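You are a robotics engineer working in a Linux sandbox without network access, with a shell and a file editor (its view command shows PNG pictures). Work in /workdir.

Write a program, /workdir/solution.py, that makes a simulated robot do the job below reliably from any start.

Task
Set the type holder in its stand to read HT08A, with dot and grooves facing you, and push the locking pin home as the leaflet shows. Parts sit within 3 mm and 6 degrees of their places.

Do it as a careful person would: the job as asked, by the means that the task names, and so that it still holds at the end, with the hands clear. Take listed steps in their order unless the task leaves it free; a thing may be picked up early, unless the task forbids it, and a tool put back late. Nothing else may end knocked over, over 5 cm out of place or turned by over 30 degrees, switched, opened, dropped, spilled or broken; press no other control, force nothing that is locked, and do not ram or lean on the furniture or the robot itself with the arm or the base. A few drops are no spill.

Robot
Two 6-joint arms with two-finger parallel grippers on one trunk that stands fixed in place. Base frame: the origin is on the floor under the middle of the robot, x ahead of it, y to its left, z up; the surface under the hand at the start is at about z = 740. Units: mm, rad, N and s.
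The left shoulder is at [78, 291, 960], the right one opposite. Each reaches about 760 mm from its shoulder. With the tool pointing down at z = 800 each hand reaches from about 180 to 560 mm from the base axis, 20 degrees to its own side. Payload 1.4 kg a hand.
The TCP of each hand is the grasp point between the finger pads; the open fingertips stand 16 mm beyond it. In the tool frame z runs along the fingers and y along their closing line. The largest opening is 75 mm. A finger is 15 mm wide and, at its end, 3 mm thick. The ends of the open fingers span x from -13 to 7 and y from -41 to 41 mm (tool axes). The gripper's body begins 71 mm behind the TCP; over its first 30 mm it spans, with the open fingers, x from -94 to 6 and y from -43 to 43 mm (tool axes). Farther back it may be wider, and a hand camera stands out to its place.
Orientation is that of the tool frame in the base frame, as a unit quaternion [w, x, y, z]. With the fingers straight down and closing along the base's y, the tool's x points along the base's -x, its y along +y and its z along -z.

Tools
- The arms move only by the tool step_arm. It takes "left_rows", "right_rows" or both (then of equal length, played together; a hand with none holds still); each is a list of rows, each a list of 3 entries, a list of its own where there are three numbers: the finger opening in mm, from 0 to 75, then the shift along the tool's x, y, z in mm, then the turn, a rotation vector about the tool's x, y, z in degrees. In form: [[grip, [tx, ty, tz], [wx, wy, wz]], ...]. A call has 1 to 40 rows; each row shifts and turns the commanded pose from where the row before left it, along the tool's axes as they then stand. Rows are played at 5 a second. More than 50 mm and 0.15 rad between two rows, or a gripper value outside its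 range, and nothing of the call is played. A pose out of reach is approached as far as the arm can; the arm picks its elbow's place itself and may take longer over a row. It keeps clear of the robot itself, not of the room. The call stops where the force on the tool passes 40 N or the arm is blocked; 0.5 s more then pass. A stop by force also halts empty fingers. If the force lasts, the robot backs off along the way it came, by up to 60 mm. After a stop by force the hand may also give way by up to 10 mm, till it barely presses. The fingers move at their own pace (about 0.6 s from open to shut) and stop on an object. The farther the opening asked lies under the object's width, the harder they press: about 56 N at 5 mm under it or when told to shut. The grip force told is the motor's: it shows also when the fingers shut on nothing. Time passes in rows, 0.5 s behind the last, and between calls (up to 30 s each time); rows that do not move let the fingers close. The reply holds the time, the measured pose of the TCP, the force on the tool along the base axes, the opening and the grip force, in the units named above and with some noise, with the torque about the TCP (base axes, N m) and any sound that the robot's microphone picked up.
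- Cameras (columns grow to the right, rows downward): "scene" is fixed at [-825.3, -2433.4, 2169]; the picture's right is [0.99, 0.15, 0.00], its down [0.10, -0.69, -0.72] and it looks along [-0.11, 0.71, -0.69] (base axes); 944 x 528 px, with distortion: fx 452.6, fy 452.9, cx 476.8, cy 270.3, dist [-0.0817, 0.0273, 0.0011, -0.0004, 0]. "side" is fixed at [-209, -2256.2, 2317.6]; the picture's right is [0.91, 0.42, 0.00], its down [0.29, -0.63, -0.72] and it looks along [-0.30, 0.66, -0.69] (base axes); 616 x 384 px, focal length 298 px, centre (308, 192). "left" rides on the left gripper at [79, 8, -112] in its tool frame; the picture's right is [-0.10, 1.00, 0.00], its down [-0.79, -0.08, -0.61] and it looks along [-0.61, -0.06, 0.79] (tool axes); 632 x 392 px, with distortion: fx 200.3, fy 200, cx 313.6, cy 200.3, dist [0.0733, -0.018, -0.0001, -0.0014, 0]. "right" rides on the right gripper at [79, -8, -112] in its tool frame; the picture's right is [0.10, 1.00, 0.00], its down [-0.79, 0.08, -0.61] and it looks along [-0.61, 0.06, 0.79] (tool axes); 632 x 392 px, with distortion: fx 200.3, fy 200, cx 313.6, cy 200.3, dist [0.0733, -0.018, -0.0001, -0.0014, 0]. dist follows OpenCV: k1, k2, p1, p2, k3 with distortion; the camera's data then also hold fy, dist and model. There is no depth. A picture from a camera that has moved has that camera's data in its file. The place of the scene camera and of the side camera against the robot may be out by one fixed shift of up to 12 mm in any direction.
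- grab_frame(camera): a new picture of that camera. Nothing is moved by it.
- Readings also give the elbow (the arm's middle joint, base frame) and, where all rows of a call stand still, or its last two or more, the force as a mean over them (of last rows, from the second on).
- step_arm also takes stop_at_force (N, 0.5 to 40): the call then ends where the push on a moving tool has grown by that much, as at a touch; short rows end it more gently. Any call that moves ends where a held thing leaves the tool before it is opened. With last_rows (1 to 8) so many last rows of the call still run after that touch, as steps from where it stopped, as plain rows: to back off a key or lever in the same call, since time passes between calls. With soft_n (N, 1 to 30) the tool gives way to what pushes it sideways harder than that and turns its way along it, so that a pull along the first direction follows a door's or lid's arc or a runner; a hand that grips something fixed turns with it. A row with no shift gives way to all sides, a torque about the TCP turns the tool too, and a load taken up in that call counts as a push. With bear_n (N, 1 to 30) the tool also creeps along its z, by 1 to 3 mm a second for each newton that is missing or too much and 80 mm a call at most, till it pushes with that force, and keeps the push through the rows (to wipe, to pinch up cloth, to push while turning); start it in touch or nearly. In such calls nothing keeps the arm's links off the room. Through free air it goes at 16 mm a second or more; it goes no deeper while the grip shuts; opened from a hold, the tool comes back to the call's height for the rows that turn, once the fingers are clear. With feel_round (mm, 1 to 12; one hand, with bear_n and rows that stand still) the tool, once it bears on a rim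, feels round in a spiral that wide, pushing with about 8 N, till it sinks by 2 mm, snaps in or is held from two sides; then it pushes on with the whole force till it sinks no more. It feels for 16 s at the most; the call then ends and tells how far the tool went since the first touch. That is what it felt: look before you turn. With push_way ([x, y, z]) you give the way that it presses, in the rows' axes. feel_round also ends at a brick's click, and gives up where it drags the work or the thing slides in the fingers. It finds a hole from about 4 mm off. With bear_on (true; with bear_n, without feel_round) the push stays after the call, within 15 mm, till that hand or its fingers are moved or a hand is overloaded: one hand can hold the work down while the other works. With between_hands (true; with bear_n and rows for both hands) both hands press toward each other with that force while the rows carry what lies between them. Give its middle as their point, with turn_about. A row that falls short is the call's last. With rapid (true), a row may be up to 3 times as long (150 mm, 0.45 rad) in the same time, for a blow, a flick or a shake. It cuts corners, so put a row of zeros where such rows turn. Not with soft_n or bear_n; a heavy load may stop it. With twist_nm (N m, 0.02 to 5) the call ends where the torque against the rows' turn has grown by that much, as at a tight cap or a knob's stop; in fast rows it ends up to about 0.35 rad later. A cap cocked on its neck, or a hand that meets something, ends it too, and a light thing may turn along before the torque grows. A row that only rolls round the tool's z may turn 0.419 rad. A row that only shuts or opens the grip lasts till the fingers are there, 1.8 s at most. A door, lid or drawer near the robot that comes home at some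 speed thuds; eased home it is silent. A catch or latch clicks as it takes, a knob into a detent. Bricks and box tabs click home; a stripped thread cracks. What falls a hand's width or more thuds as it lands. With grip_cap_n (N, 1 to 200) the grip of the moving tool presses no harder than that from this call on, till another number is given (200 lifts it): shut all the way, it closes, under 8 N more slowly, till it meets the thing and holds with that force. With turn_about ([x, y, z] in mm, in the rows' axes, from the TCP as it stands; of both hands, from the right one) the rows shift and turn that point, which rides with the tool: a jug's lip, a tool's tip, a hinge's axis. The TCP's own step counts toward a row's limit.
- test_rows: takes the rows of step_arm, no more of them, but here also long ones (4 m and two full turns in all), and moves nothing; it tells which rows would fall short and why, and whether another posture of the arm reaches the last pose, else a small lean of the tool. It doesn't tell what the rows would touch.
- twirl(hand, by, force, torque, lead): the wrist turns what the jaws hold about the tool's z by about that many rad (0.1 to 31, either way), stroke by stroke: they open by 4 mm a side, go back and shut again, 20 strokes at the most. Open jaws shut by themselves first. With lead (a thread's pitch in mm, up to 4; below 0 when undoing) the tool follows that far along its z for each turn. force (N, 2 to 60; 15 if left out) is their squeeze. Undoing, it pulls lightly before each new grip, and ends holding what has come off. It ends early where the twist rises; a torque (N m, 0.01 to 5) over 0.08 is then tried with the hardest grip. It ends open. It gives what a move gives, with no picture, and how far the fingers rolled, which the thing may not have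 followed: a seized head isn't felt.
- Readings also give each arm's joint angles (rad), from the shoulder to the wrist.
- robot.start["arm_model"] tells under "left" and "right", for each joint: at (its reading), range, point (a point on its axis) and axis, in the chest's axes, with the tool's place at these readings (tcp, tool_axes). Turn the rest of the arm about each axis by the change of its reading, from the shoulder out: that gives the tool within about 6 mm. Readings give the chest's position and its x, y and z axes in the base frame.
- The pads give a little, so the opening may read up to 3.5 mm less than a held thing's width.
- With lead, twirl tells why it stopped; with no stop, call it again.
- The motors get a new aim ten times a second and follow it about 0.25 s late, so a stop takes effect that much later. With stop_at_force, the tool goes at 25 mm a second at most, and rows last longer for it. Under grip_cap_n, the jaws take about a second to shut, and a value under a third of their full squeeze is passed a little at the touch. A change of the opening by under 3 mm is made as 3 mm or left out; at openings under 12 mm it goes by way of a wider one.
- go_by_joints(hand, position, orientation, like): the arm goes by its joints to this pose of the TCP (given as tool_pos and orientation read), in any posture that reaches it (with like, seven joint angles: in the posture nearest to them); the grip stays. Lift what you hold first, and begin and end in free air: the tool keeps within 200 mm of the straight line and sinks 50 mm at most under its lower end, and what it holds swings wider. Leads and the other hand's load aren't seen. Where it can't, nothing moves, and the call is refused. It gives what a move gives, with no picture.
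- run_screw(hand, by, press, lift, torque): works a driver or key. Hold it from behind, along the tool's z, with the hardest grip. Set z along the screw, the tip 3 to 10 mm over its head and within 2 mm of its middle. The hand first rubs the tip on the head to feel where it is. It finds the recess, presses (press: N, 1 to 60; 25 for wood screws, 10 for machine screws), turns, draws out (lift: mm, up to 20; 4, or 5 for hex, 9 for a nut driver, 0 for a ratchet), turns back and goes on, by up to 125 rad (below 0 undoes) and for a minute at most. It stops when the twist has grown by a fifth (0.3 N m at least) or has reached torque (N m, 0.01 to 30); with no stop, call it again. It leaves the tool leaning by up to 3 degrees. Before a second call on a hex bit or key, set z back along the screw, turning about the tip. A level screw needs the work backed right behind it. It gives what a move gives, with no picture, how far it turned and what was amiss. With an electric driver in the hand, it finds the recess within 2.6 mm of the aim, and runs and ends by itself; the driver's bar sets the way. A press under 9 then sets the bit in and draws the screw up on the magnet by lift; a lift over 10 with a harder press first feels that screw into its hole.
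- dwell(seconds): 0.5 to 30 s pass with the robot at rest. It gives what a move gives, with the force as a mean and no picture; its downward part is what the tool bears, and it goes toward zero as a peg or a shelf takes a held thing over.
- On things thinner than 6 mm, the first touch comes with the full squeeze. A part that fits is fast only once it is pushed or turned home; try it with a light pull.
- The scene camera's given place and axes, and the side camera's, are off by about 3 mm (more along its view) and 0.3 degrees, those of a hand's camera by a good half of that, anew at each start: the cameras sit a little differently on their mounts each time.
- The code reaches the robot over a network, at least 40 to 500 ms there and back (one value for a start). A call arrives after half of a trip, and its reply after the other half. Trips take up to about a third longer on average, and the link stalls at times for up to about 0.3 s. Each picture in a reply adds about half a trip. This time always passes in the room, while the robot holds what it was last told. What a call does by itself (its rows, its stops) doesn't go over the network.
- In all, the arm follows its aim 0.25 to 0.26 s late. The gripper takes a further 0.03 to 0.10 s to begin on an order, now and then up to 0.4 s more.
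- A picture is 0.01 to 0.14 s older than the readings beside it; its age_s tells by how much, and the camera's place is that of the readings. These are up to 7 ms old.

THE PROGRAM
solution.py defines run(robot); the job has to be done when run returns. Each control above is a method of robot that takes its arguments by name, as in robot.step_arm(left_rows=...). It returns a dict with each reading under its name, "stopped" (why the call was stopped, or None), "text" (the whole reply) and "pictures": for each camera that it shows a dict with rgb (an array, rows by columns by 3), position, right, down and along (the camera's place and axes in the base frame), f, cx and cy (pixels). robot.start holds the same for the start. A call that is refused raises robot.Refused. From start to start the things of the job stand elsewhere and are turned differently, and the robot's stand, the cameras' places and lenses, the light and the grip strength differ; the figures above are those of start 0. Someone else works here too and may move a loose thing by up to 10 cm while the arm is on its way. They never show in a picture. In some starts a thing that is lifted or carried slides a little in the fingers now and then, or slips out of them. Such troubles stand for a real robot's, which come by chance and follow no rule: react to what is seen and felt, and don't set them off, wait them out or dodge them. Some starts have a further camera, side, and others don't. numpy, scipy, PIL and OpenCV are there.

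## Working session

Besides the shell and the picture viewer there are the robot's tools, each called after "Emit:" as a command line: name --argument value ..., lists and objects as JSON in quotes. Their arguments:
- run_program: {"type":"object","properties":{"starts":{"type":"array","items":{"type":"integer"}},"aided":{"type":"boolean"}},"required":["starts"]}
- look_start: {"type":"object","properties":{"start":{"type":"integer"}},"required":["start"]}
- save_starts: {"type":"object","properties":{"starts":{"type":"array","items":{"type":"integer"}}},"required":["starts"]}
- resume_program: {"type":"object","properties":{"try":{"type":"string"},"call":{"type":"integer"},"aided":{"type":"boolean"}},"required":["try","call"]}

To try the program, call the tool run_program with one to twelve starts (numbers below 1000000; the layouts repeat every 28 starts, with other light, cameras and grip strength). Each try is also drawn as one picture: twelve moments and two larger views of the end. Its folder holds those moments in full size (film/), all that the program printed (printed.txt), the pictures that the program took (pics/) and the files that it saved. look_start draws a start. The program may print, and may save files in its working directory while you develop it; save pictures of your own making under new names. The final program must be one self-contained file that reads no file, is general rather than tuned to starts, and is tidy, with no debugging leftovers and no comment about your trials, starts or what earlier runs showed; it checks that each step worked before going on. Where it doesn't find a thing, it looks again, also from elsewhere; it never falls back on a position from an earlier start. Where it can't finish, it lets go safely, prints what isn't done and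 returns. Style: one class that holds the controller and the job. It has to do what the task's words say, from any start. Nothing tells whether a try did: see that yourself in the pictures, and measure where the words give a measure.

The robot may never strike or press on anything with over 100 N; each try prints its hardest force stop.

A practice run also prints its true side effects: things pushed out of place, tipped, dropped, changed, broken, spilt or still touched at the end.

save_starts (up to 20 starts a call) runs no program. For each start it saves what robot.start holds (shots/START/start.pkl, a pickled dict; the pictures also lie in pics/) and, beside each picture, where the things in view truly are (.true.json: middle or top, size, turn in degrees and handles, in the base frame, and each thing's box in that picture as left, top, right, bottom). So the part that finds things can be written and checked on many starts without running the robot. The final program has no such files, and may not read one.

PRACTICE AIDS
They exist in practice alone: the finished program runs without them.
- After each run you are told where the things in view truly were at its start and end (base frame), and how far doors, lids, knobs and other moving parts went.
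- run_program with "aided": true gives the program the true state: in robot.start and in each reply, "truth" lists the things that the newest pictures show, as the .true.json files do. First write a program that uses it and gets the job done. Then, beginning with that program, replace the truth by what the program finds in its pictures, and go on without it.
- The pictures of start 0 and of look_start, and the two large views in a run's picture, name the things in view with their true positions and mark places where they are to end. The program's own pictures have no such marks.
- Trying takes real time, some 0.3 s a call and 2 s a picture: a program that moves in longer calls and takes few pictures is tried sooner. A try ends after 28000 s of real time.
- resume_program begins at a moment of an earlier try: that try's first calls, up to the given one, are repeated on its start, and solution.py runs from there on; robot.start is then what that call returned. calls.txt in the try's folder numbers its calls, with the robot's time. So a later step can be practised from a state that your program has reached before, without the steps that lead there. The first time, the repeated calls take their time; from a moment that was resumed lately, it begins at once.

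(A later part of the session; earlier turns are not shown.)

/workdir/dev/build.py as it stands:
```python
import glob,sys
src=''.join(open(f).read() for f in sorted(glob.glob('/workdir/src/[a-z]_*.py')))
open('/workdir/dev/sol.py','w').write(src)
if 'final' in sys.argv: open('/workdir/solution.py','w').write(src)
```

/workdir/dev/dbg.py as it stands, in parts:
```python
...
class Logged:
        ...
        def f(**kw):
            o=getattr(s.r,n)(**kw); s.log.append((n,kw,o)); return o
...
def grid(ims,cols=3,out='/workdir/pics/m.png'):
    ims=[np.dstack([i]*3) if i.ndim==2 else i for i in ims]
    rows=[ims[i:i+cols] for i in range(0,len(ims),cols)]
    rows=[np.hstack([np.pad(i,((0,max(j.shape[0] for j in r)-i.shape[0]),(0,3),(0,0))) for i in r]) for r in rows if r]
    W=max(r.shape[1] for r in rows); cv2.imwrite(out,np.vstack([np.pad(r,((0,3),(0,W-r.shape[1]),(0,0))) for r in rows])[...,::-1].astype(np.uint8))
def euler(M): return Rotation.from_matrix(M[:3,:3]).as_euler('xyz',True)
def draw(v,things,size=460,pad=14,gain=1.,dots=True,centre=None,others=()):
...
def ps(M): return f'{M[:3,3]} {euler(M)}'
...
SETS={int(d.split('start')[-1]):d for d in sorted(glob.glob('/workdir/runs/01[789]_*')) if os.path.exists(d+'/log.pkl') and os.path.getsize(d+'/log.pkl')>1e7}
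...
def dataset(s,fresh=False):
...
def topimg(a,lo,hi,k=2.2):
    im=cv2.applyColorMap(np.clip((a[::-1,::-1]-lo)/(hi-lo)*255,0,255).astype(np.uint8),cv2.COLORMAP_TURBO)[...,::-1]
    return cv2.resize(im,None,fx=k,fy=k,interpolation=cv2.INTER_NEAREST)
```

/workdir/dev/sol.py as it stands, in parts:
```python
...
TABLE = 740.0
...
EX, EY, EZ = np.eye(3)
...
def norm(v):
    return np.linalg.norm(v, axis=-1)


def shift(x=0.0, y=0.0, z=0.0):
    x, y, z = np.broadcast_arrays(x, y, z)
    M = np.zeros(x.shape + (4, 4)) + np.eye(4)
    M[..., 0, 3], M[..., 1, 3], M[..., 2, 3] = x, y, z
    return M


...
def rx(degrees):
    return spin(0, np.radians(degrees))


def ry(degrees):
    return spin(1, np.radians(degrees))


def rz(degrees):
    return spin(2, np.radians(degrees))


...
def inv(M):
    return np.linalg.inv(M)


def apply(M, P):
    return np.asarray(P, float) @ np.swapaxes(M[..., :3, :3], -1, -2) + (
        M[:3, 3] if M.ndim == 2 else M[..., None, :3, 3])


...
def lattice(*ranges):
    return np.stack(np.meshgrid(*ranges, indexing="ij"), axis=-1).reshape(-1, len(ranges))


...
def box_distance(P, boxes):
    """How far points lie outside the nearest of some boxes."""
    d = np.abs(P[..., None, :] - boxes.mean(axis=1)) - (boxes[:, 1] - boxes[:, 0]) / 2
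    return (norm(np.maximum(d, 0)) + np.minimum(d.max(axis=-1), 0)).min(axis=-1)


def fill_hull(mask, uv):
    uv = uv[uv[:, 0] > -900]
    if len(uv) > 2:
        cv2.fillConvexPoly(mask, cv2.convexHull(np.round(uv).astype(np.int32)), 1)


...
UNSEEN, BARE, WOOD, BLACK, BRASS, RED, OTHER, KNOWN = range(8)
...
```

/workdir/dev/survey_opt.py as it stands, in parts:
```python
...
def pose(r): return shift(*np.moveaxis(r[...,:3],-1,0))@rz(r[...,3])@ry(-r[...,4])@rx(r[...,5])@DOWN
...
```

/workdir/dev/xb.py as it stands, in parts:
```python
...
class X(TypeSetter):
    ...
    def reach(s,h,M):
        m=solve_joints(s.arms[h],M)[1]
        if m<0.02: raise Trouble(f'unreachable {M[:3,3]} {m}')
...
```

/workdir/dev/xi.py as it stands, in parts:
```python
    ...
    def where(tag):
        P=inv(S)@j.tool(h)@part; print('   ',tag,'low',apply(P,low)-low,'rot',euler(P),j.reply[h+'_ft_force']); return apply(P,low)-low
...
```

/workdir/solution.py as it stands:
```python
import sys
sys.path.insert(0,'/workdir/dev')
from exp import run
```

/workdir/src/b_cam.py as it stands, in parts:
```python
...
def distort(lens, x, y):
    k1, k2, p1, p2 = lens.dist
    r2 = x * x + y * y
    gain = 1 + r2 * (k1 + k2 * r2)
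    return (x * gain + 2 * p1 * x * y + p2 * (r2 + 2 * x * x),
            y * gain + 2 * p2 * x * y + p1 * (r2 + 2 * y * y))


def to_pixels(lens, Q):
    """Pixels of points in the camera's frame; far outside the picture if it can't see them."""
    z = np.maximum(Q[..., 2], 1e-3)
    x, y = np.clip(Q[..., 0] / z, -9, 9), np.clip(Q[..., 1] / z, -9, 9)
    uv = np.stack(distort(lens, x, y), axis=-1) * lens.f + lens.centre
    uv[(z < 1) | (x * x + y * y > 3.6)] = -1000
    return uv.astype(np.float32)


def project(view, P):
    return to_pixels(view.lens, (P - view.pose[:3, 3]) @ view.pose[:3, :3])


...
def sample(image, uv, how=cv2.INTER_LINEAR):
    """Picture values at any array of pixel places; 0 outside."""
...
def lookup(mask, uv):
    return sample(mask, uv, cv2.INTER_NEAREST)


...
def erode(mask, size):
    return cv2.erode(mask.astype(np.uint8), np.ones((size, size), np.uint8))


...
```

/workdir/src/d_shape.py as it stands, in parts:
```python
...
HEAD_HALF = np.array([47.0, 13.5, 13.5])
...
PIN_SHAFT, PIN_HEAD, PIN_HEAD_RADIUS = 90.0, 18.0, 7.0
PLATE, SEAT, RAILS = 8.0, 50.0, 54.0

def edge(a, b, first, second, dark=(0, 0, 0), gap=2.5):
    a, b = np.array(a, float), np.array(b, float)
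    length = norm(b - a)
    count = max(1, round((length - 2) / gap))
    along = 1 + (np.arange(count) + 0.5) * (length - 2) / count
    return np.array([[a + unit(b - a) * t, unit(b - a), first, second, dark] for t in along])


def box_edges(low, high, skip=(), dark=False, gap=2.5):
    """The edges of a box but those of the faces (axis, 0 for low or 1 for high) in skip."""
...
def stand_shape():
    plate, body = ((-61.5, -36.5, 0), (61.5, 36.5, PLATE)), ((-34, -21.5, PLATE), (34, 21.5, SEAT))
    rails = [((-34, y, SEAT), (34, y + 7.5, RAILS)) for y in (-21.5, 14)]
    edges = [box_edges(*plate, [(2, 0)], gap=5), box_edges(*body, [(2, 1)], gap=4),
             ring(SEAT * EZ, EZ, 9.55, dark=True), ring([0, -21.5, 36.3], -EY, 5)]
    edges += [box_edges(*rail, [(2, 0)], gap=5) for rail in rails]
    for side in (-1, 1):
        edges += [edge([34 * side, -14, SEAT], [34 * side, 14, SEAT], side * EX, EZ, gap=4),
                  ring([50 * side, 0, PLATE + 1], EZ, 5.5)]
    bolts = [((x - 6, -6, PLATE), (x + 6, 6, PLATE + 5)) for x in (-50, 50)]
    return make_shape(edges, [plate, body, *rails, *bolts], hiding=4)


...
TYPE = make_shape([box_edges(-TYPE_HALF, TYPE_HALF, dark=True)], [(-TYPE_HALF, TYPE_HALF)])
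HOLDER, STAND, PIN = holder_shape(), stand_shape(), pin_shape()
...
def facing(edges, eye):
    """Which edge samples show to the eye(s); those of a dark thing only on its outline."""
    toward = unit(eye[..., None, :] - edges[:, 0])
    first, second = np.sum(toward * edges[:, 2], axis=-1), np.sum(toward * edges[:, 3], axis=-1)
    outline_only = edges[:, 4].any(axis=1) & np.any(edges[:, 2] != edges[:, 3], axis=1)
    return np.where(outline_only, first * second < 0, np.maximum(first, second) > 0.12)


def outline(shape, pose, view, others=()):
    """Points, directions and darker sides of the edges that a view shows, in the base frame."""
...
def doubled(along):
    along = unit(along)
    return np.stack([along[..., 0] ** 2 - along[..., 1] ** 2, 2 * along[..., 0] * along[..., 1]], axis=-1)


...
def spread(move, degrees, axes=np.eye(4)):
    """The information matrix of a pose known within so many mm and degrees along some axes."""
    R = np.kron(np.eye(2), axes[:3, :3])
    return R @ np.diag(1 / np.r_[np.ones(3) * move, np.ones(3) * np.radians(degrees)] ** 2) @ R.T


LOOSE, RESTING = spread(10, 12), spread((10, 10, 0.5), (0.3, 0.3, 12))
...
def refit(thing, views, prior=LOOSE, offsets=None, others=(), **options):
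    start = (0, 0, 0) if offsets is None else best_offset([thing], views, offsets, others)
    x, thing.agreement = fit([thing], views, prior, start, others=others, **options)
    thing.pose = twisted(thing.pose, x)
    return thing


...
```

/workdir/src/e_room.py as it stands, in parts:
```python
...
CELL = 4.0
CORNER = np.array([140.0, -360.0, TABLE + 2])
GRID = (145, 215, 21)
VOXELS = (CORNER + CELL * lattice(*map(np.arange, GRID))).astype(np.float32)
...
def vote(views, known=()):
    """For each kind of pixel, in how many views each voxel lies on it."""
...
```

View /workdir/pics/m.png

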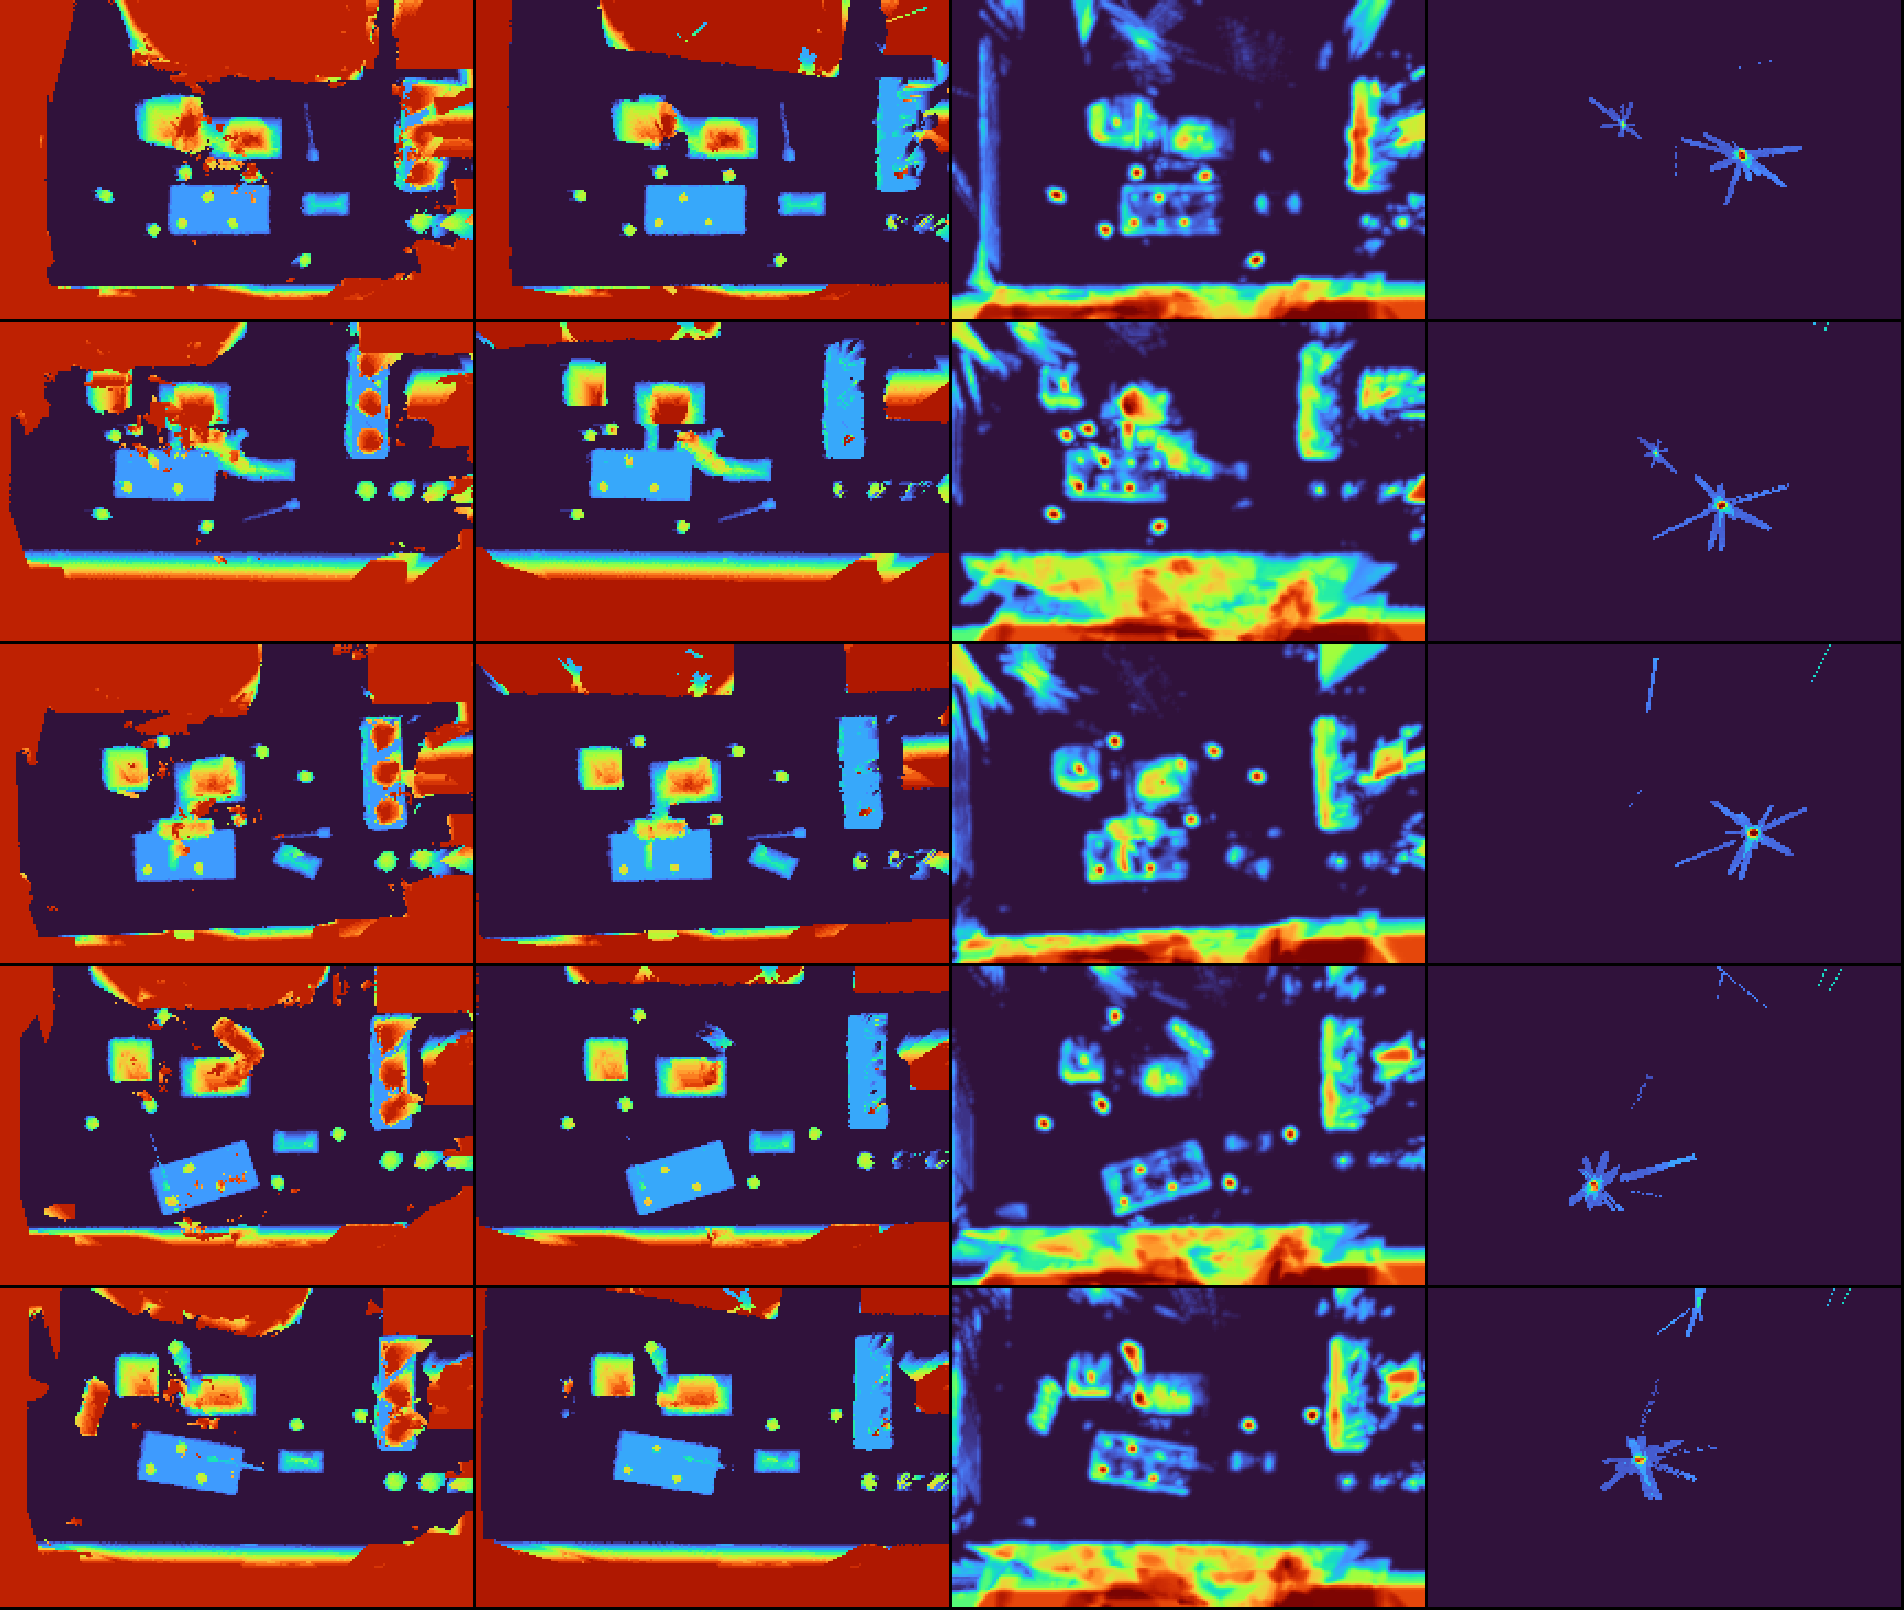

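```bash
cd /workdir; cat >> src/e_room.py <<'E'


def at_voxels(volume, P, order=0):
    index = np.moveaxis((P - CORNER) / CELL, -1, 0)
    return ndimage.map_coordinates(volume, index, order=order, mode="nearest")


def hull(votes):
    """The share of the views that don't see through each voxel, and the table's extent."""
    seen = votes.sum(axis=0)
    through = votes[BARE] + votes[WOOD] * (VOXELS[:, 2].reshape(GRID) > TABLE + 18) + 0.3 * votes[KNOWN]
    solid = 1 - through / (seen - 0.7 * votes[KNOWN] + 1e-3)
    bare = erode((votes[BARE][..., 0] > 0.5 * seen[..., 0]) | (votes[WOOD][..., 4] > 0.5 * seen[..., 4]), 3)
    labels = ndimage.label(bare)[0]
    extent = np.zeros_like(bare)
    fill_hull(extent, np.argwhere(labels == np.bincount(labels[labels > 0], minlength=2).argmax())[:, ::-1])
    return solid, extent > 0


def inside_things(things, margin):
    inside = np.zeros(len(VOXELS), bool)
    for thing in things:
        near = np.flatnonzero(norm(VOXELS - thing.pose[:3, 3].astype(np.float32)) < thing.shape.radius + margin)
        inside[near] |= box_distance(apply(inv(thing.pose), VOXELS[near]), thing.shape.boxes) < margin
    return inside.reshape(GRID)


# ---------------------------------------------------------------- searching for the parts

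def edge_score(edges, poses, views, level):
    """How well the edges lie on those of the pictures at each pose."""
    poses, edges = poses.astype(np.float32), edges.astype(np.float32)
    total, count = np.zeros(len(poses)), np.zeros(len(poses))
    for view in views:
        near = np.flatnonzero(lookup(view.clear, project(view, poses[:, :3, 3]))
                              * (norm(poses[:, :3, 3] - view.pose[:3, 3]) < 450))
        if len(near):
            seen = inv(view.pose).astype(np.float32) @ poses[near]
            uv = to_pixels(view.lens, apply(seen, edges[:, 0]))
            along = doubled(to_pixels(view.lens, apply(seen, edges[:, 0] + edges[:, 1])) - uv)
            shown = facing(edges, -np.einsum("nji,nj->ni", seen[:, :3, :3], seen[:, :3, 3])) * lookup(view.clear, uv)
            total[near] += np.sum(np.sum(sample(view.fields[level], uv) * along, axis=2) * shown, axis=1)
            count[near] += shown.sum(axis=1)
    return total / (count + 0.4 * len(edges))


def distinct(poses, scores, count, reach, gap):
    """The best poses that differ by gap at the points in reach."""
    order = np.argsort(-scores)[:200 * count]
    marks, kept = apply(poses[order], reach).reshape(len(order), -1), []
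    open_ = np.ones(len(order), bool)
    while open_.any() and len(kept) < count:
        kept.append(open_.argmax())
        open_ &= norm(marks - marks[kept[-1]]) > gap
    return poses[order[kept]]


def climb(edges, poses, views, rounds, turning=(1, 1, 1), tries=40):
    """Shakes each pose towards a better score, by (mm, degrees, blur level) a round."""
    random = np.random.default_rng(0)
    for move, degrees, level in rounds:
        x = random.normal(size=(len(poses), tries, 6)) * np.r_[[move] * 3, np.radians(degrees) * np.array(turning)]
        x[:, 0] = 0
        shaken = np.repeat(poses[:, None], tries, axis=1)
        shaken[..., :3, 3] += x[..., :3]
        shaken[..., :3, :3] = (Rotation.from_rotvec(x[..., 3:].reshape(-1, 3)).as_matrix()
                               .reshape(x.shape[:2] + (3, 3)) @ shaken[..., :3, :3])
        scores = edge_score(edges, shaken.reshape(-1, 4, 4), views, level).reshape(-1, tries)
        poses = shaken[np.arange(len(poses)), scores.argmax(axis=1)]
    return poses, scores.max(axis=1)


def pointing(step, lowest=0, highest=90):
    """Frames whose x axes cover a band of the sphere, with their y axes level."""
    return np.concatenate([rz(np.linspace(0, 360, max(1, round(360 * np.cos(np.radians(up)) / step)), endpoint=False))
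                           @ ry(-up) for up in np.arange(lowest, highest + 1, step)])


def views_of(views, point, reach=450):
    return [view for view in views
            if norm(view.pose[:3, 3] - point) < reach and lookup(view.clear, project(view, point[None]))[0]]


def best_fit(shape, poses, views, prior=LOOSE, others=()):
    fits = [refit(Record(shape=shape, pose=pose), views_of(views, pose[:3, 3]), prior, others=others,
                  reaches=(3, 2, 2, 1.5, 1.5)) for pose in poses]
    return max(fits, key=lambda thing: thing.agreement, default=None)


def find_stand(views, solid, extent):
    places = shift(*VOXELS.reshape(GRID + (3,))[extent, 0, :2].T, TABLE) @ rz(-90)
    body = lattice((-26, 0, 26), (-14, 14), (20, 40))
    places = places[np.sum(at_voxels(solid, apply(places, body)) < 0.6, axis=1) < 2]
    poses = (places[:, None] @ rz(np.arange(-24, 25, 6))).reshape(-1, 4, 4)
    poses = distinct(poses, edge_score(STAND.edges[::6], poses, views, 1), 8, np.zeros((1, 3)), 10)
    poses, scores = climb(STAND.edges[::2], poses, views, [(1.5, 2, 1), (1, 1, 0), (0.5, 0.5, 0)], (0, 0, 1))
    return best_fit(STAND, poses[np.argsort(-scores)[:3]], views, spread(3, (0.2, 0.2, 5)))


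def find_holder(views, solid, extent, others):
    solid = solid * ~inside_things(others, 1)
    core = ndimage.uniform_filter(solid, 5)
    heights = VOXELS[:, 2].reshape(GRID)
    centres = VOXELS[((core > 0.62) & extent[..., None] & (heights > TABLE + 8) & (heights < TABLE + 70)).ravel()]
    axes = pointing(8)
    axes = axes[(axes[:, 2, 0] > 0.01) | (axes[:, 1, 0] >= 0)]
    poses = []
    for axis in axes:
        ends = centres[:, None] + np.outer((-36, -18, 18, 36), axis[:3, 0])
        fill = at_voxels(core, ends).min(axis=1) * (ends[:, 0, 2] > TABLE + 8) * (ends[:, 3, 2] < TABLE + 92)
        poses.append(shift(*centres[fill > 0.58].T) @ axis)
    poses = np.concatenate(poses)
    shell = np.array([(x, 25 * np.cos(a), 25 * np.sin(a)) for x in (-30, 0, 30) for a in np.arange(6) + 0.5])
    merit = (at_voxels(core, apply(poses, np.outer((-36, -18, 0, 18, 36), EX))).mean(axis=1)
             - 0.5 * at_voxels(solid, apply(poses, shell)).mean(axis=1))
    cells = np.unique(np.round(poses[:, :2, 3] / 24), axis=0, return_inverse=True)[1].ravel()
    order = np.lexsort((-merit, cells))
    rank = np.arange(len(order)) - np.searchsorted(cells[order], cells[order])
    poses = poses[order[np.argsort(rank / 600 - merit[order])[:5000]]]
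    poses = (poses[:, None] @ rx(np.arange(0, 90, 18))).reshape(-1, 4, 4)
    if not len(poses):
        return None
    prism = box_edges(-HEAD_HALF, HEAD_HALF, gap=13)
    poses = distinct(poses, edge_score(prism, poses, views, 1), 40, np.outer((-40, 40), EX), 12)
    poses, scores = climb(prism, poses, views, [(2, 4, 1), (1.5, 3, 1), (1, 2, 1), (1, 2, 0), (0.6, 1, 0)])
    poses = poses[np.argsort(-scores)[:12]]
    turns = np.concatenate([rx(np.arange(0, 360, 90)), rx(np.arange(0, 360, 90)) @ rz(180)]) @ shift(z=13.5)
    poses = (poses[:, None] @ turns).reshape(-1, 4, 4)
    poses = poses[apply(poses, HOLDER.skin)[..., 2].min(axis=1) > TABLE - 9]
    return best_fit(HOLDER, poses[np.argsort(-edge_score(HOLDER.edges, poses, views, 0))[:8]], views, others=others)


def find_pin(views, votes, extent, others):
    brass = ndimage.gaussian_filter(votes[BRASS] / (votes.sum(axis=0) + 1), 0.7) * extent[..., None]
    found = []
    for _ in range(3):
        if brass.max() < 0.12:
            break
        head = VOXELS[brass.argmax()]
        brass[(norm(VOXELS - head) < 25).reshape(GRID)] = 0
        poses = shift(*head) @ pointing(3, -30, 30) @ shift(-PIN_HEAD / 2)
        rod = edge((-84, 0, 0), (-1, 0, 0), EZ, -EZ, gap=5)
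        poses = poses[apply(poses, rod[:1, 0])[:, 0, 2] > TABLE - 4]
        poses = distinct(poses, edge_score(rod, poses, views, 1), 3, rod[:1, 0], 12)
        poses, _ = climb(rod, poses, views, [(1.5, 1.5, 1), (1, 1, 1)])
        found.append(best_fit(PIN, poses, views, others=others))
    return max(found, key=lambda thing: thing.agreement, default=None)


def darkness(thing, views, others=()):
    """How black a type is inside its outline, and how much lighter just outside."""
    inner, outer = [np.zeros(0)], [np.zeros(0)]
    for view in views:
        P, _, darker = outline(TYPE, thing.pose, view, others)
        for values, depth in ((inner, 3.5), (outer, -4.0)):
            values.append(sample(view.shade, project(view, P + depth * darker)) - view.bright)
    inner, outer = np.concatenate(inner), np.concatenate(outer)
    return np.sum(inner < -0.8) / (len(inner) + 20), np.sum(outer - inner > 0.4) / (len(inner) + 20)


def find_types(views, votes, extent, others):
    black = votes[BLACK] / (votes.sum(axis=0) + 0.5) * extent[..., None]
    black *= ~inside_things(others, 0)
    peaks = ndimage.gaussian_filter(black, 1)
    core, found = ndimage.gaussian_filter(black, 0.6), []
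    axes = pointing(15) @ ry(90)
    steps = np.arange(-2, 3) * 2.5
    shell = np.array([(15 * np.cos(a), 15 * np.sin(a), z) for z in (-12, 0, 12) for a in np.arange(6) + 0.5])
    for _ in range(30):
        if peaks.max() < 0.4:
            break
        seed = VOXELS[peaks.argmax()]
        poses = (shift(*(seed + lattice(steps, steps, steps)[::2]).T)[:, None, None] @ axes[:, None]
                 @ shift(z=np.arange(-16, 17, 4))).reshape(-1, 4, 4)
        line = apply(poses, np.outer(np.linspace(-17, 17, 5), EZ))
        fill = at_voxels(core, line, 1).mean(axis=1) - (line[..., 2].min(axis=1) < TABLE + 2)
        poses, fill = poses[np.argsort(-fill)[:2000]], np.sort(fill)[::-1][:2000]
        poses = distinct(poses, fill - 0.5 * at_voxels(core, apply(poses, shell), 1).mean(axis=1), 4,
                         np.outer((-20, 20), EZ), 8)
        near = views_of(views, seed)
        poses, scores = climb(TYPE.edges[::3], (poses[:, None] @ rz((0, 30, 60))).reshape(-1, 4, 4), near,
                              [(1.5, 5, 1), (1, 4, 0), (0.7, 3, 0)], tries=25)
        thing = best_fit(TYPE, poses[np.argsort(-scores)[:3]], near, others=[*others, *found])
        thing.dark = darkness(thing, near, [*others, *found])
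        thing.peak = peaks.max()
        peaks[(norm(VOXELS - seed) < 12).reshape(GRID)] = 0
        found.append(thing)
        peaks[inside_things([thing], 6)] = 0
    return found
E
python3 - <<'E'
s=open('/workdir/src/d_shape.py').read()
s=s.replace('''    return np.where(outline_only, first * second < 0, np.maximum(first, second) > 0.12)''','''    return np.where(outline_only, first * second < 0, np.maximum(first, second) > 0.12)''')
open('/workdir/src/d_shape.py','w').write(s)
s=open('/workdir/src/b_cam.py').read()
s=s.replace("uv = np.stack(distort(lens, x, y), axis=-1) * lens.f + lens.centre","uv = np.stack(distort(lens, x, y), axis=-1) * lens.f.astype(x.dtype) + lens.centre.astype(x.dtype)")
open('/workdir/src/b_cam.py','w').write(s)
E
python3 dev/build.py; cd dev; cat >> dbg.py <<'E'
def tilt(M): return np.degrees(np.arccos(np.clip(M[2,2],-1,1)))
def nearest(j,p):
    n=min(j.T,key=lambda n:norm(np.array(j.T[n]['centre'])-p)); return n,np.round(p-j.T[n]['centre'],1)
E
cat > tmp2.py <<'E'
from dbg import *
ims=[]
for s in (list(map(int,sys.argv[1:])) or SETS):
    j,V=dataset(s); t=[time.time()]; W=vote(V); solid,ext=hull(W)
    st=find_stand(V,solid,ext); t.append(time.time())
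    H=find_holder(V,solid,ext,[st]); t.append(time.time())
    P=find_pin(V,W,ext,[st,H]); t.append(time.time())
    print(s,'stand',ps(st.pose),round(st.agreement,2),np.diff(t))
    print('  holder',apply(H.pose,[0,0,-33.5])-j.T['holder']['centre'],round(euler(H.pose)[2]),round(tilt(H.pose)),'true',j.T['holder']['yaw'],j.T['holder']['tilt'],round(H.agreement,2))
    print('  pin',apply(P.pose,[-36,0,0])-j.T['pin']['centre'],euler(P.pose)[1:],j.T['pin']['yaw'],round(P.agreement,2))
    for T in (H,P):
        vs=sorted(views_of(V,T.pose[:3,3]),key=lambda v:norm(v.pose[:3,3]-T.pose[:3,3])); ims+=[draw(v,[T],200,pad=6) for v in vs[:2]]
grid(ims,8)
E
python3 tmp2.py
```

```text
bash:  3132 Killed                     python3 tmp2.py
```

```bash
cd /workdir; python3 - <<'E'
s=open('/workdir/src/e_room.py').read()
a=s.index("    poses = []\n    for axis in axes:"); b=s.index("    poses = (poses[:, None] @ rx(np.arange(0, 90, 18)))")
s=s[:a]+'''    merit = np.zeros((len(axes), len(centres)), np.float32)
    shell = np.array([(x, 25 * np.cos(a), 25 * np.sin(a)) for x in (-25, 25) for a in np.arange(6) + 0.5])
    for row, axis in zip(merit, axes):
        line = centres[:, None] + np.outer((-36, -18, 18, 36), axis[:3, 0])
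        fill = at_voxels(core, line)
        full = (fill.min(axis=1) > 0.58) & (line[:, 0, 2] > TABLE + 8) & (line[:, 3, 2] < TABLE + 92)
        row[full] = fill[full].mean(axis=1) - 0.6 * at_voxels(solid, centres[full, None] + apply(axis, shell)).mean(axis=1)
    merit *= merit >= np.sort(merit, axis=0)[-4]
    which, where = np.unravel_index(np.argsort(-merit, axis=None)[:min(8000, np.count_nonzero(merit))], merit.shape)
    poses = shift(*centres[where].T) @ axes[which]
    print(merit.shape, np.count_nonzero(merit), merit[which, where][[0, -1]])
'''+s[b:]
open('/workdir/src/e_room.py','w').write(s)
E
python3 dev/build.py; cd dev; ulimit -v 6000000; /usr/bin/time -v python3 tmp2.py 4 7 2>&1 | grep -v "^\s" ; python3 tmp2.py 4 7
```

```text
bash: line 105: /usr/bin/time: No such file or directory
(323, 94777) 1815790 [0.77 0.6 ]
4 stand [467.88  48.39 737.83] [ -0.03  -0.13 -89.82] 0.51 [ 2.72 13.58  0.79]
  holder [-232.39 -501.35   50.48] -115 119 true -1.0 45 0.41
  pin [-2.65  0.02 -1.97] [  -3.19 -170.02] -171.0 0.57
(323, 68222) 308967 [0.77 0.59]
7 stand [572.95 144.55 737.5 ] [  0.14   0.04 -90.75] 0.57 [1.46 9.02 0.91]
  holder [182.82  81.7   33.48] 82 145 true 48.0 73 0.52
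  pin [ 0.91 -2.79 -1.54] [ -4.46 -73.14] -72.0 0.71
```

```bash
cd /workdir; sed -i 's/PLATE, SEAT, RAILS = 8.0, 50.0, 54.0/PLATE, SEAT, RAILS = 7.6, 48.5, 53.0/; s/-21.5, 36.3\]/-21.5, 35.3]/' src/d_shape.py; python3 - <<'E'
s=open('/workdir/src/e_room.py').read()
a=s.index("    labels = ndimage.label(bare)[0]"); b=s.index("def inside_things")
s=s[:a]+'''    labels = ndimage.label(bare)[0]
    bare = np.pad(labels == np.bincount(labels[labels > 0], minlength=2).argmax(), 20)
    closed = ndimage.distance_transform_edt(ndimage.distance_transform_edt(~bare) < 14) > 12
    return solid, ndimage.binary_fill_holes(closed)[20:-20, 20:-20]


'''+s[b:]
s=s.replace("    solid = solid * ~inside_things(others, 1)\n    core = ndimage.uniform_filter(solid, 5)\n","    solid = solid * ~inside_things(others, 1)\n    core = ndimage.uniform_filter(solid * extent[..., None] * (seen > 2), 5)\n")
s=s.replace("def find_holder(views, solid, extent, others):","def find_holder(views, solid, seen, extent, others):")
open('/workdir/src/e_room.py','w').write(s)
E
python3 dev/build.py; cd dev; cat > tmp3.py <<'E'
from dbg import *
ims=[]
for s in (4,7,20,9,8,25):
    j,V=dataset(s); W=vote(V); solid,ext=hull(W); st=find_stand(V,solid,ext); print(ps(st.pose),st.agreement)
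    so=solid*~inside_things([st],1)
    core=ndimage.uniform_filter(so*ext[...,None]*(W.sum(0)>2),5)
    ims+=[topimg(ext*1.+(solid[...,0]>.8),0,2),topimg(core[...,2:18].max(2),.3,1)]
grid(ims,4)
E
python3 tmp3.py
```

```text
[467.83  48.26 739.14] [ -0.02  -0.03 -89.97] 0.5199016353696667
[572.38 144.54 739.03] [ -0.05   0.03 -90.78] 0.6119259373155143
[467.64 116.14 740.16] [  0.59   0.3  -88.21] 0.6104596118516604
[517.24 107.11 741.22] [ -0.17   0.23 -89.94] 0.547039101843387
[524.6   95.92 740.33] [ -0.16   0.18 -90.56] 0.628944353314756
[525.88  99.16 740.27] [ -0.03   0.08 -90.23] 0.5601330735597754
```

View /workdir/pics/m.png

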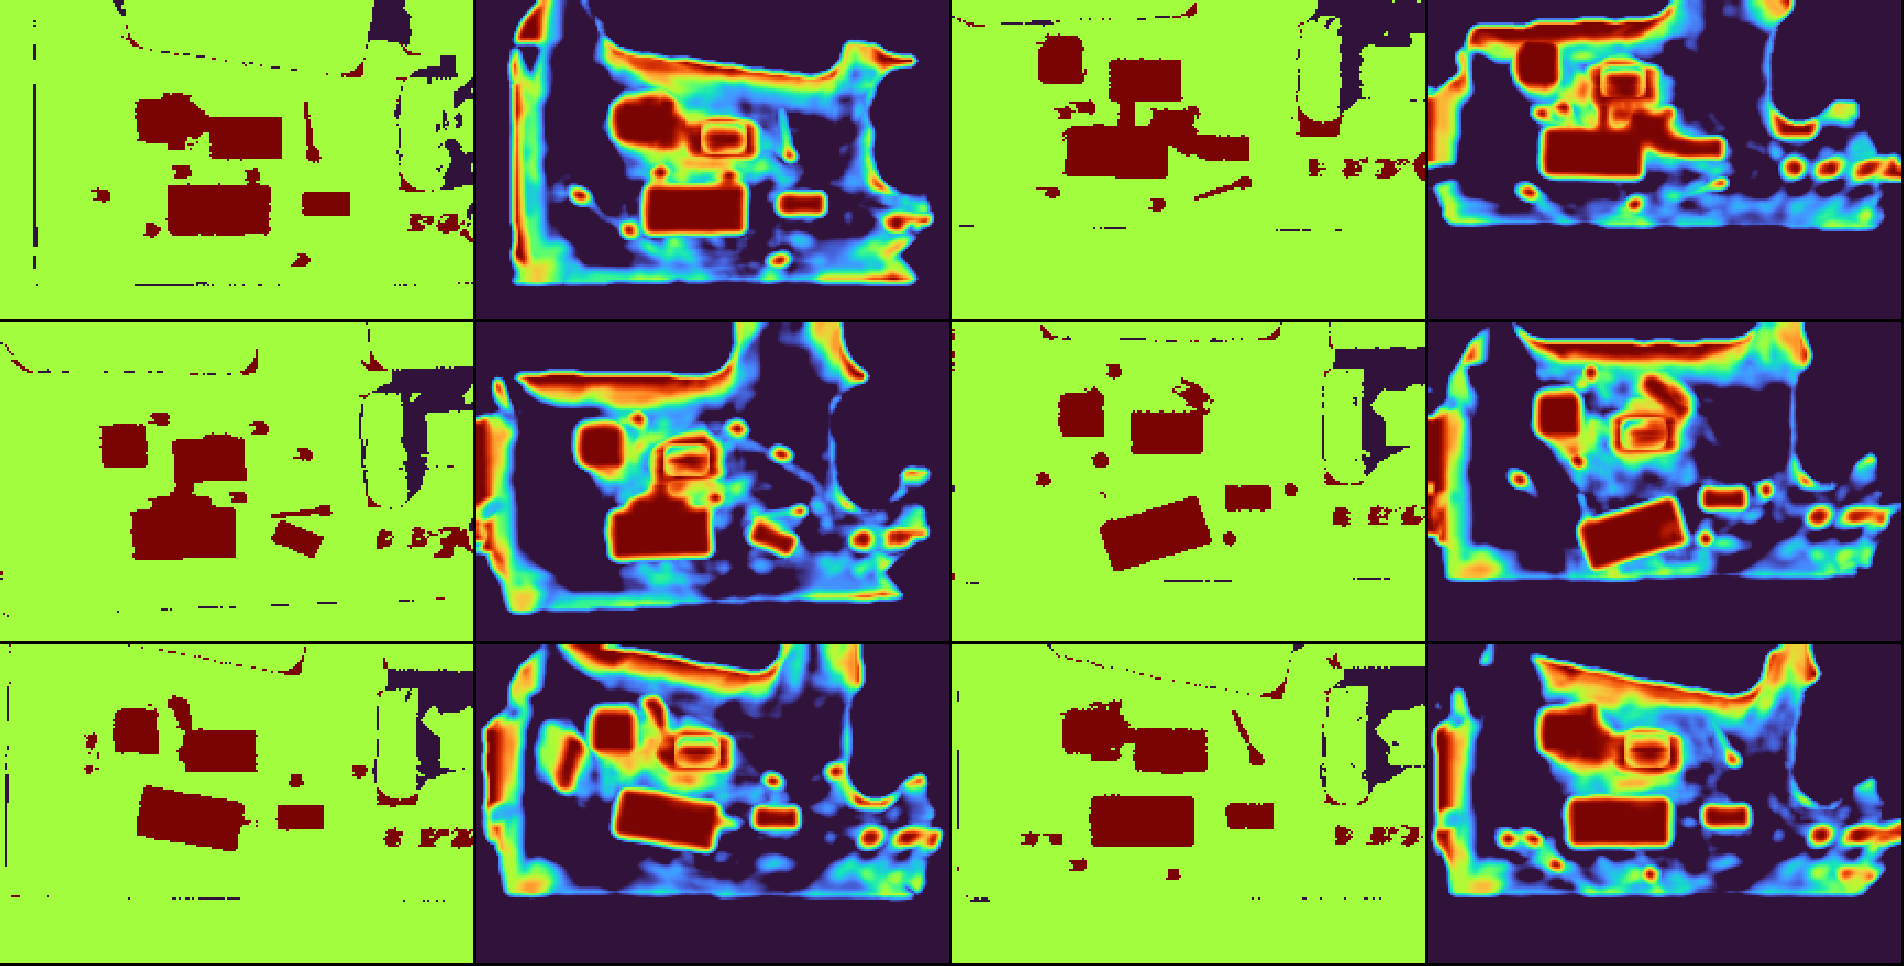

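```bash
cd /workdir; python3 - <<'E'
s=open('/workdir/src/e_room.py').read()
s=s.replace("    solid = solid * ~inside_things(others, 1)\n    core = ndimage.uniform_filter(solid * extent[..., None] * (seen > 2), 5)\n","    solid = np.clip((solid - 0.6) / 0.25, 0, 1) * ~inside_things(others, 1)\n    core = ndimage.uniform_filter(solid * extent[..., None] * (seen > 2), 5)\n")
open('/workdir/src/e_room.py','w').write(s)
E
python3 dev/build.py; cd dev; sed -i 's/find_holder(V,solid,ext/find_holder(V,solid,W.sum(0),ext/' tmp2.py; python3 tmp2.py
```

```text
(323, 19797) 48577 [0.85 0.61]
4 stand [467.83  48.26 739.14] [ -0.02  -0.03 -89.97] 0.52 [1.62 6.01 0.71]
  holder [-3.59 -3.01  1.2 ] 2 46 true -1.0 45 0.41
  pin [-2.65  0.02 -1.97] [  -3.19 -170.02] -171.0 0.57
(323, 22296) 57672 [0.9  0.64]
7 stand [572.38 144.54 739.03] [ -0.05   0.03 -90.78] 0.61 [1.23 5.26 0.84]
  holder [ 1.56 -5.03 -1.16] -132 74 true 48.0 73 0.68
  pin [ 0.91 -2.79 -1.54] [ -4.46 -73.14] -72.0 0.71
(323, 21128) 48525 [0.86 0.63]
14 stand [467.35  47.68 739.53] [  0.19   0.32 -90.28] 0.59 [1.29 4.76 0.45]
  holder [-2.32 -3.32 -2.07] 68 1 true -112.0 0 0.57
  pin [-1.71 -2.3  -1.  ] [ -2.82 -48.08] -47.0 0.64
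(323, 24096) 56118 [0.88 0.61]
20 stand [467.64 116.14 740.16] [  0.59   0.3  -88.21] 0.61 [1.46 6.68 0.82]
  holder [-4.39 13.16 -0.37] -89 67 true -91.0 66 0.68
  pin [ 3.6 12.4 -1.1] [ -3.47 -84.88] -87.0 0.68
(323, 23647) 60303 [0.84 0.61]
25 stand [525.88  99.16 740.27] [ -0.03   0.08 -90.23] 0.56 [1.56 5.93 0.62]
  holder [-56.98 -73.3    8.22] 90 159 true 179.0 46 0.32
  pin [ 5.81 -0.68 -2.03] [  -2.6  -154.15] -154.0 0.47
(323, 20019) 39418 [0.8  0.57]
3 stand [468.67  41.76 740.65] [  0.09   0.07 -90.49] 0.62 [1.35 5.44 0.81]
  holder [-2.27 -8.43 -0.35] -164 91 true -164.0 90 0.68
  pin [-3.11 -7.45 -2.09] [ -4.23 120.82] 121.0 0.67
(323, 20227) 42155 [0.82 0.6 ]
6 stand [423.68  50.33 738.09] [ -0.06  -0.29 -89.77] 0.47 [1.45 5.08 0.64]
  holder [ 2.47  0.78 -1.65] -123 0 true -123.0 0 0.52
  pin [ 3.23  0.33 -0.66] [-1.43 78.87] 78.0 0.54
(323, 22097) 46998 [0.86 0.61]
8 stand [524.6   95.92 740.33] [ -0.16   0.18 -90.56] 0.63 [1.33 5.25 0.8 ]
  holder [ 7.63 -2.22 -0.41] 168 1 true 169.0 0 0.62
  pin [ 4.27 -0.66  0.82] [-2.12 80.08] 80.0 0.52
(323, 22603) 53858 [0.8  0.61]
9 stand [517.24 107.11 741.22] [ -0.17   0.23 -89.94] 0.55 [1.35 5.26 0.81]
  holder [-1.68  7.77 -0.18] 52 0 true 51.0 0 0.65
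  pin [-4.53  6.16  3.57] [  -5.69 -164.72] -165.0 0.45
```

```bash
cd /workdir/dev; cat > tmp3.py <<'E'
from dbg import *
ims=[]
for s,off in ((25,(5.5,-.3)),(4,(-2.7,-1.8))):
    j,V=dataset(s); W=vote(V); solid,ext=hull(W); st=find_stand(V,solid,ext); t=j.T['holder']
    C=np.array([shift(*(np.array(t['centre'])+[*off,0]))@rz(t['yaw'])@ry(a)@shift(z=33.5) for a in (46,-46)])
    C,sc=climb(HOLDER.edges,np.repeat(C,3,0),V,[(3,3,1),(2,2,1),(1,1,0),(.5,.5,0)],tries=100); print(sc)
    H=best_fit(HOLDER,C,V,others=[st]); print(ps(H.pose),H.agreement)
    prism=box_edges(-HEAD_HALF, HEAD_HALF, gap=13); M=H.pose@shift(z=-13.5)
    print(edge_score(prism,M[None],V,1),edge_score(prism,M[None],V,0),edge_score(HOLDER.edges,H.pose[None],V,1))
    so=np.clip((solid - 0.6) / 0.25, 0, 1) * ~inside_things([st], 1); core=ndimage.uniform_filter(so,5)
    shell = np.array([(x, 25 * np.cos(a), 25 * np.sin(a)) for x in (-25, 25) for a in np.arange(6) + 0.5])
    print(at_voxels(core,apply(M,np.outer((-36,-18,0,18,36),EX))),at_voxels(so,apply(M,shell)).mean())
    ims+=[draw(v,[H],230,pad=8,others=[st]) for v in views_of(V,H.pose[:3,3])[:7]]
grid(ims,7)
E
python3 tmp3.py
```

```text
[0.04 0.04 0.04 0.06 0.05 0.05]
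[580.27 184.3  786.3 ] [  9.22 -45.49 170.07] 0.24136957333549852
[0.04] [0.07] [0.04]
[0.16 0.09 0.42 0.5  0.96] 0.527797
[0.03 0.03 0.03 0.02 0.02 0.03]
[471.94 145.05 788.26] [  6.22 -39.83  -5.96] 0.17139622794504172
[0.02] [0.02] [0.02]
[0.4  0.99 1.   1.   0.99] 0.6288125
```

View /workdir/pics/m.png

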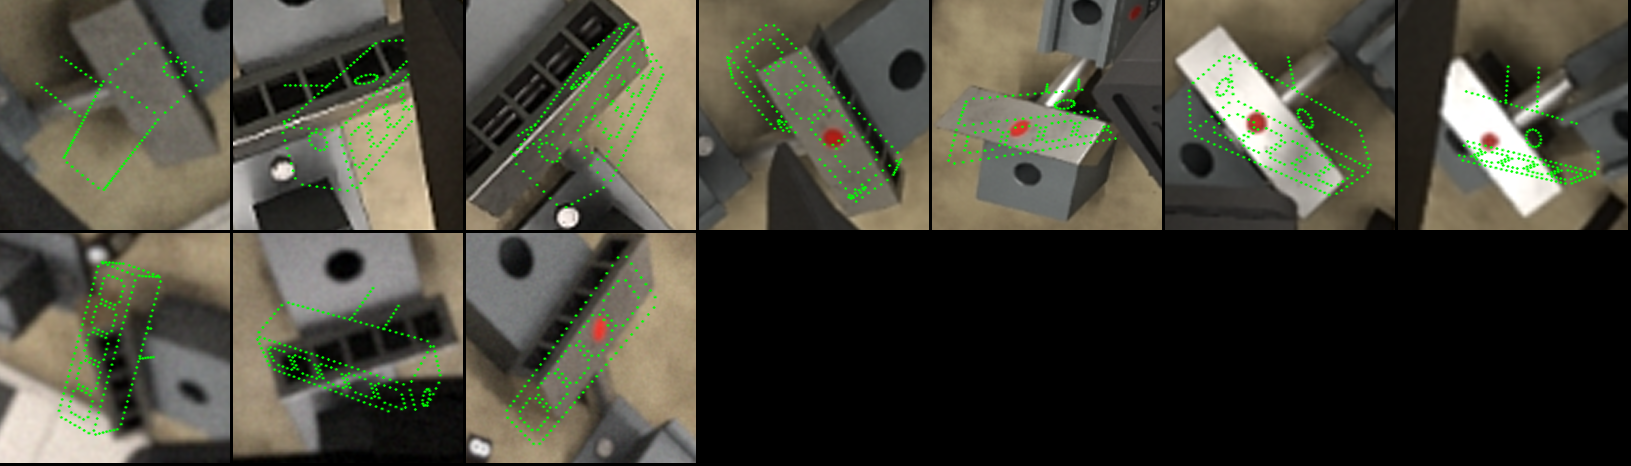

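```bash
cd /workdir/dev; sed -i 's/@ry(a)@/@rx(a)@/' tmp3.py; python3 tmp3.py
```

```text
[0.43 0.45 0.43 0.04 0.03 0.05]
[553.68 212.27 790.69] [ 46.36  -0.83 179.18] 0.6761342215691362
[0.24] [0.42] [0.24]
[0.96 0.99 1.   1.   0.99] 0.69728297
[0.04 0.06 0.04 0.43 0.43 0.44]
[493.37 161.57 790.34] [-45.72   0.92  -1.07] 0.5416401448961541
[0.27] [0.45] [0.25]
[0.93 1.   1.   1.   1.  ] 0.7307907
```

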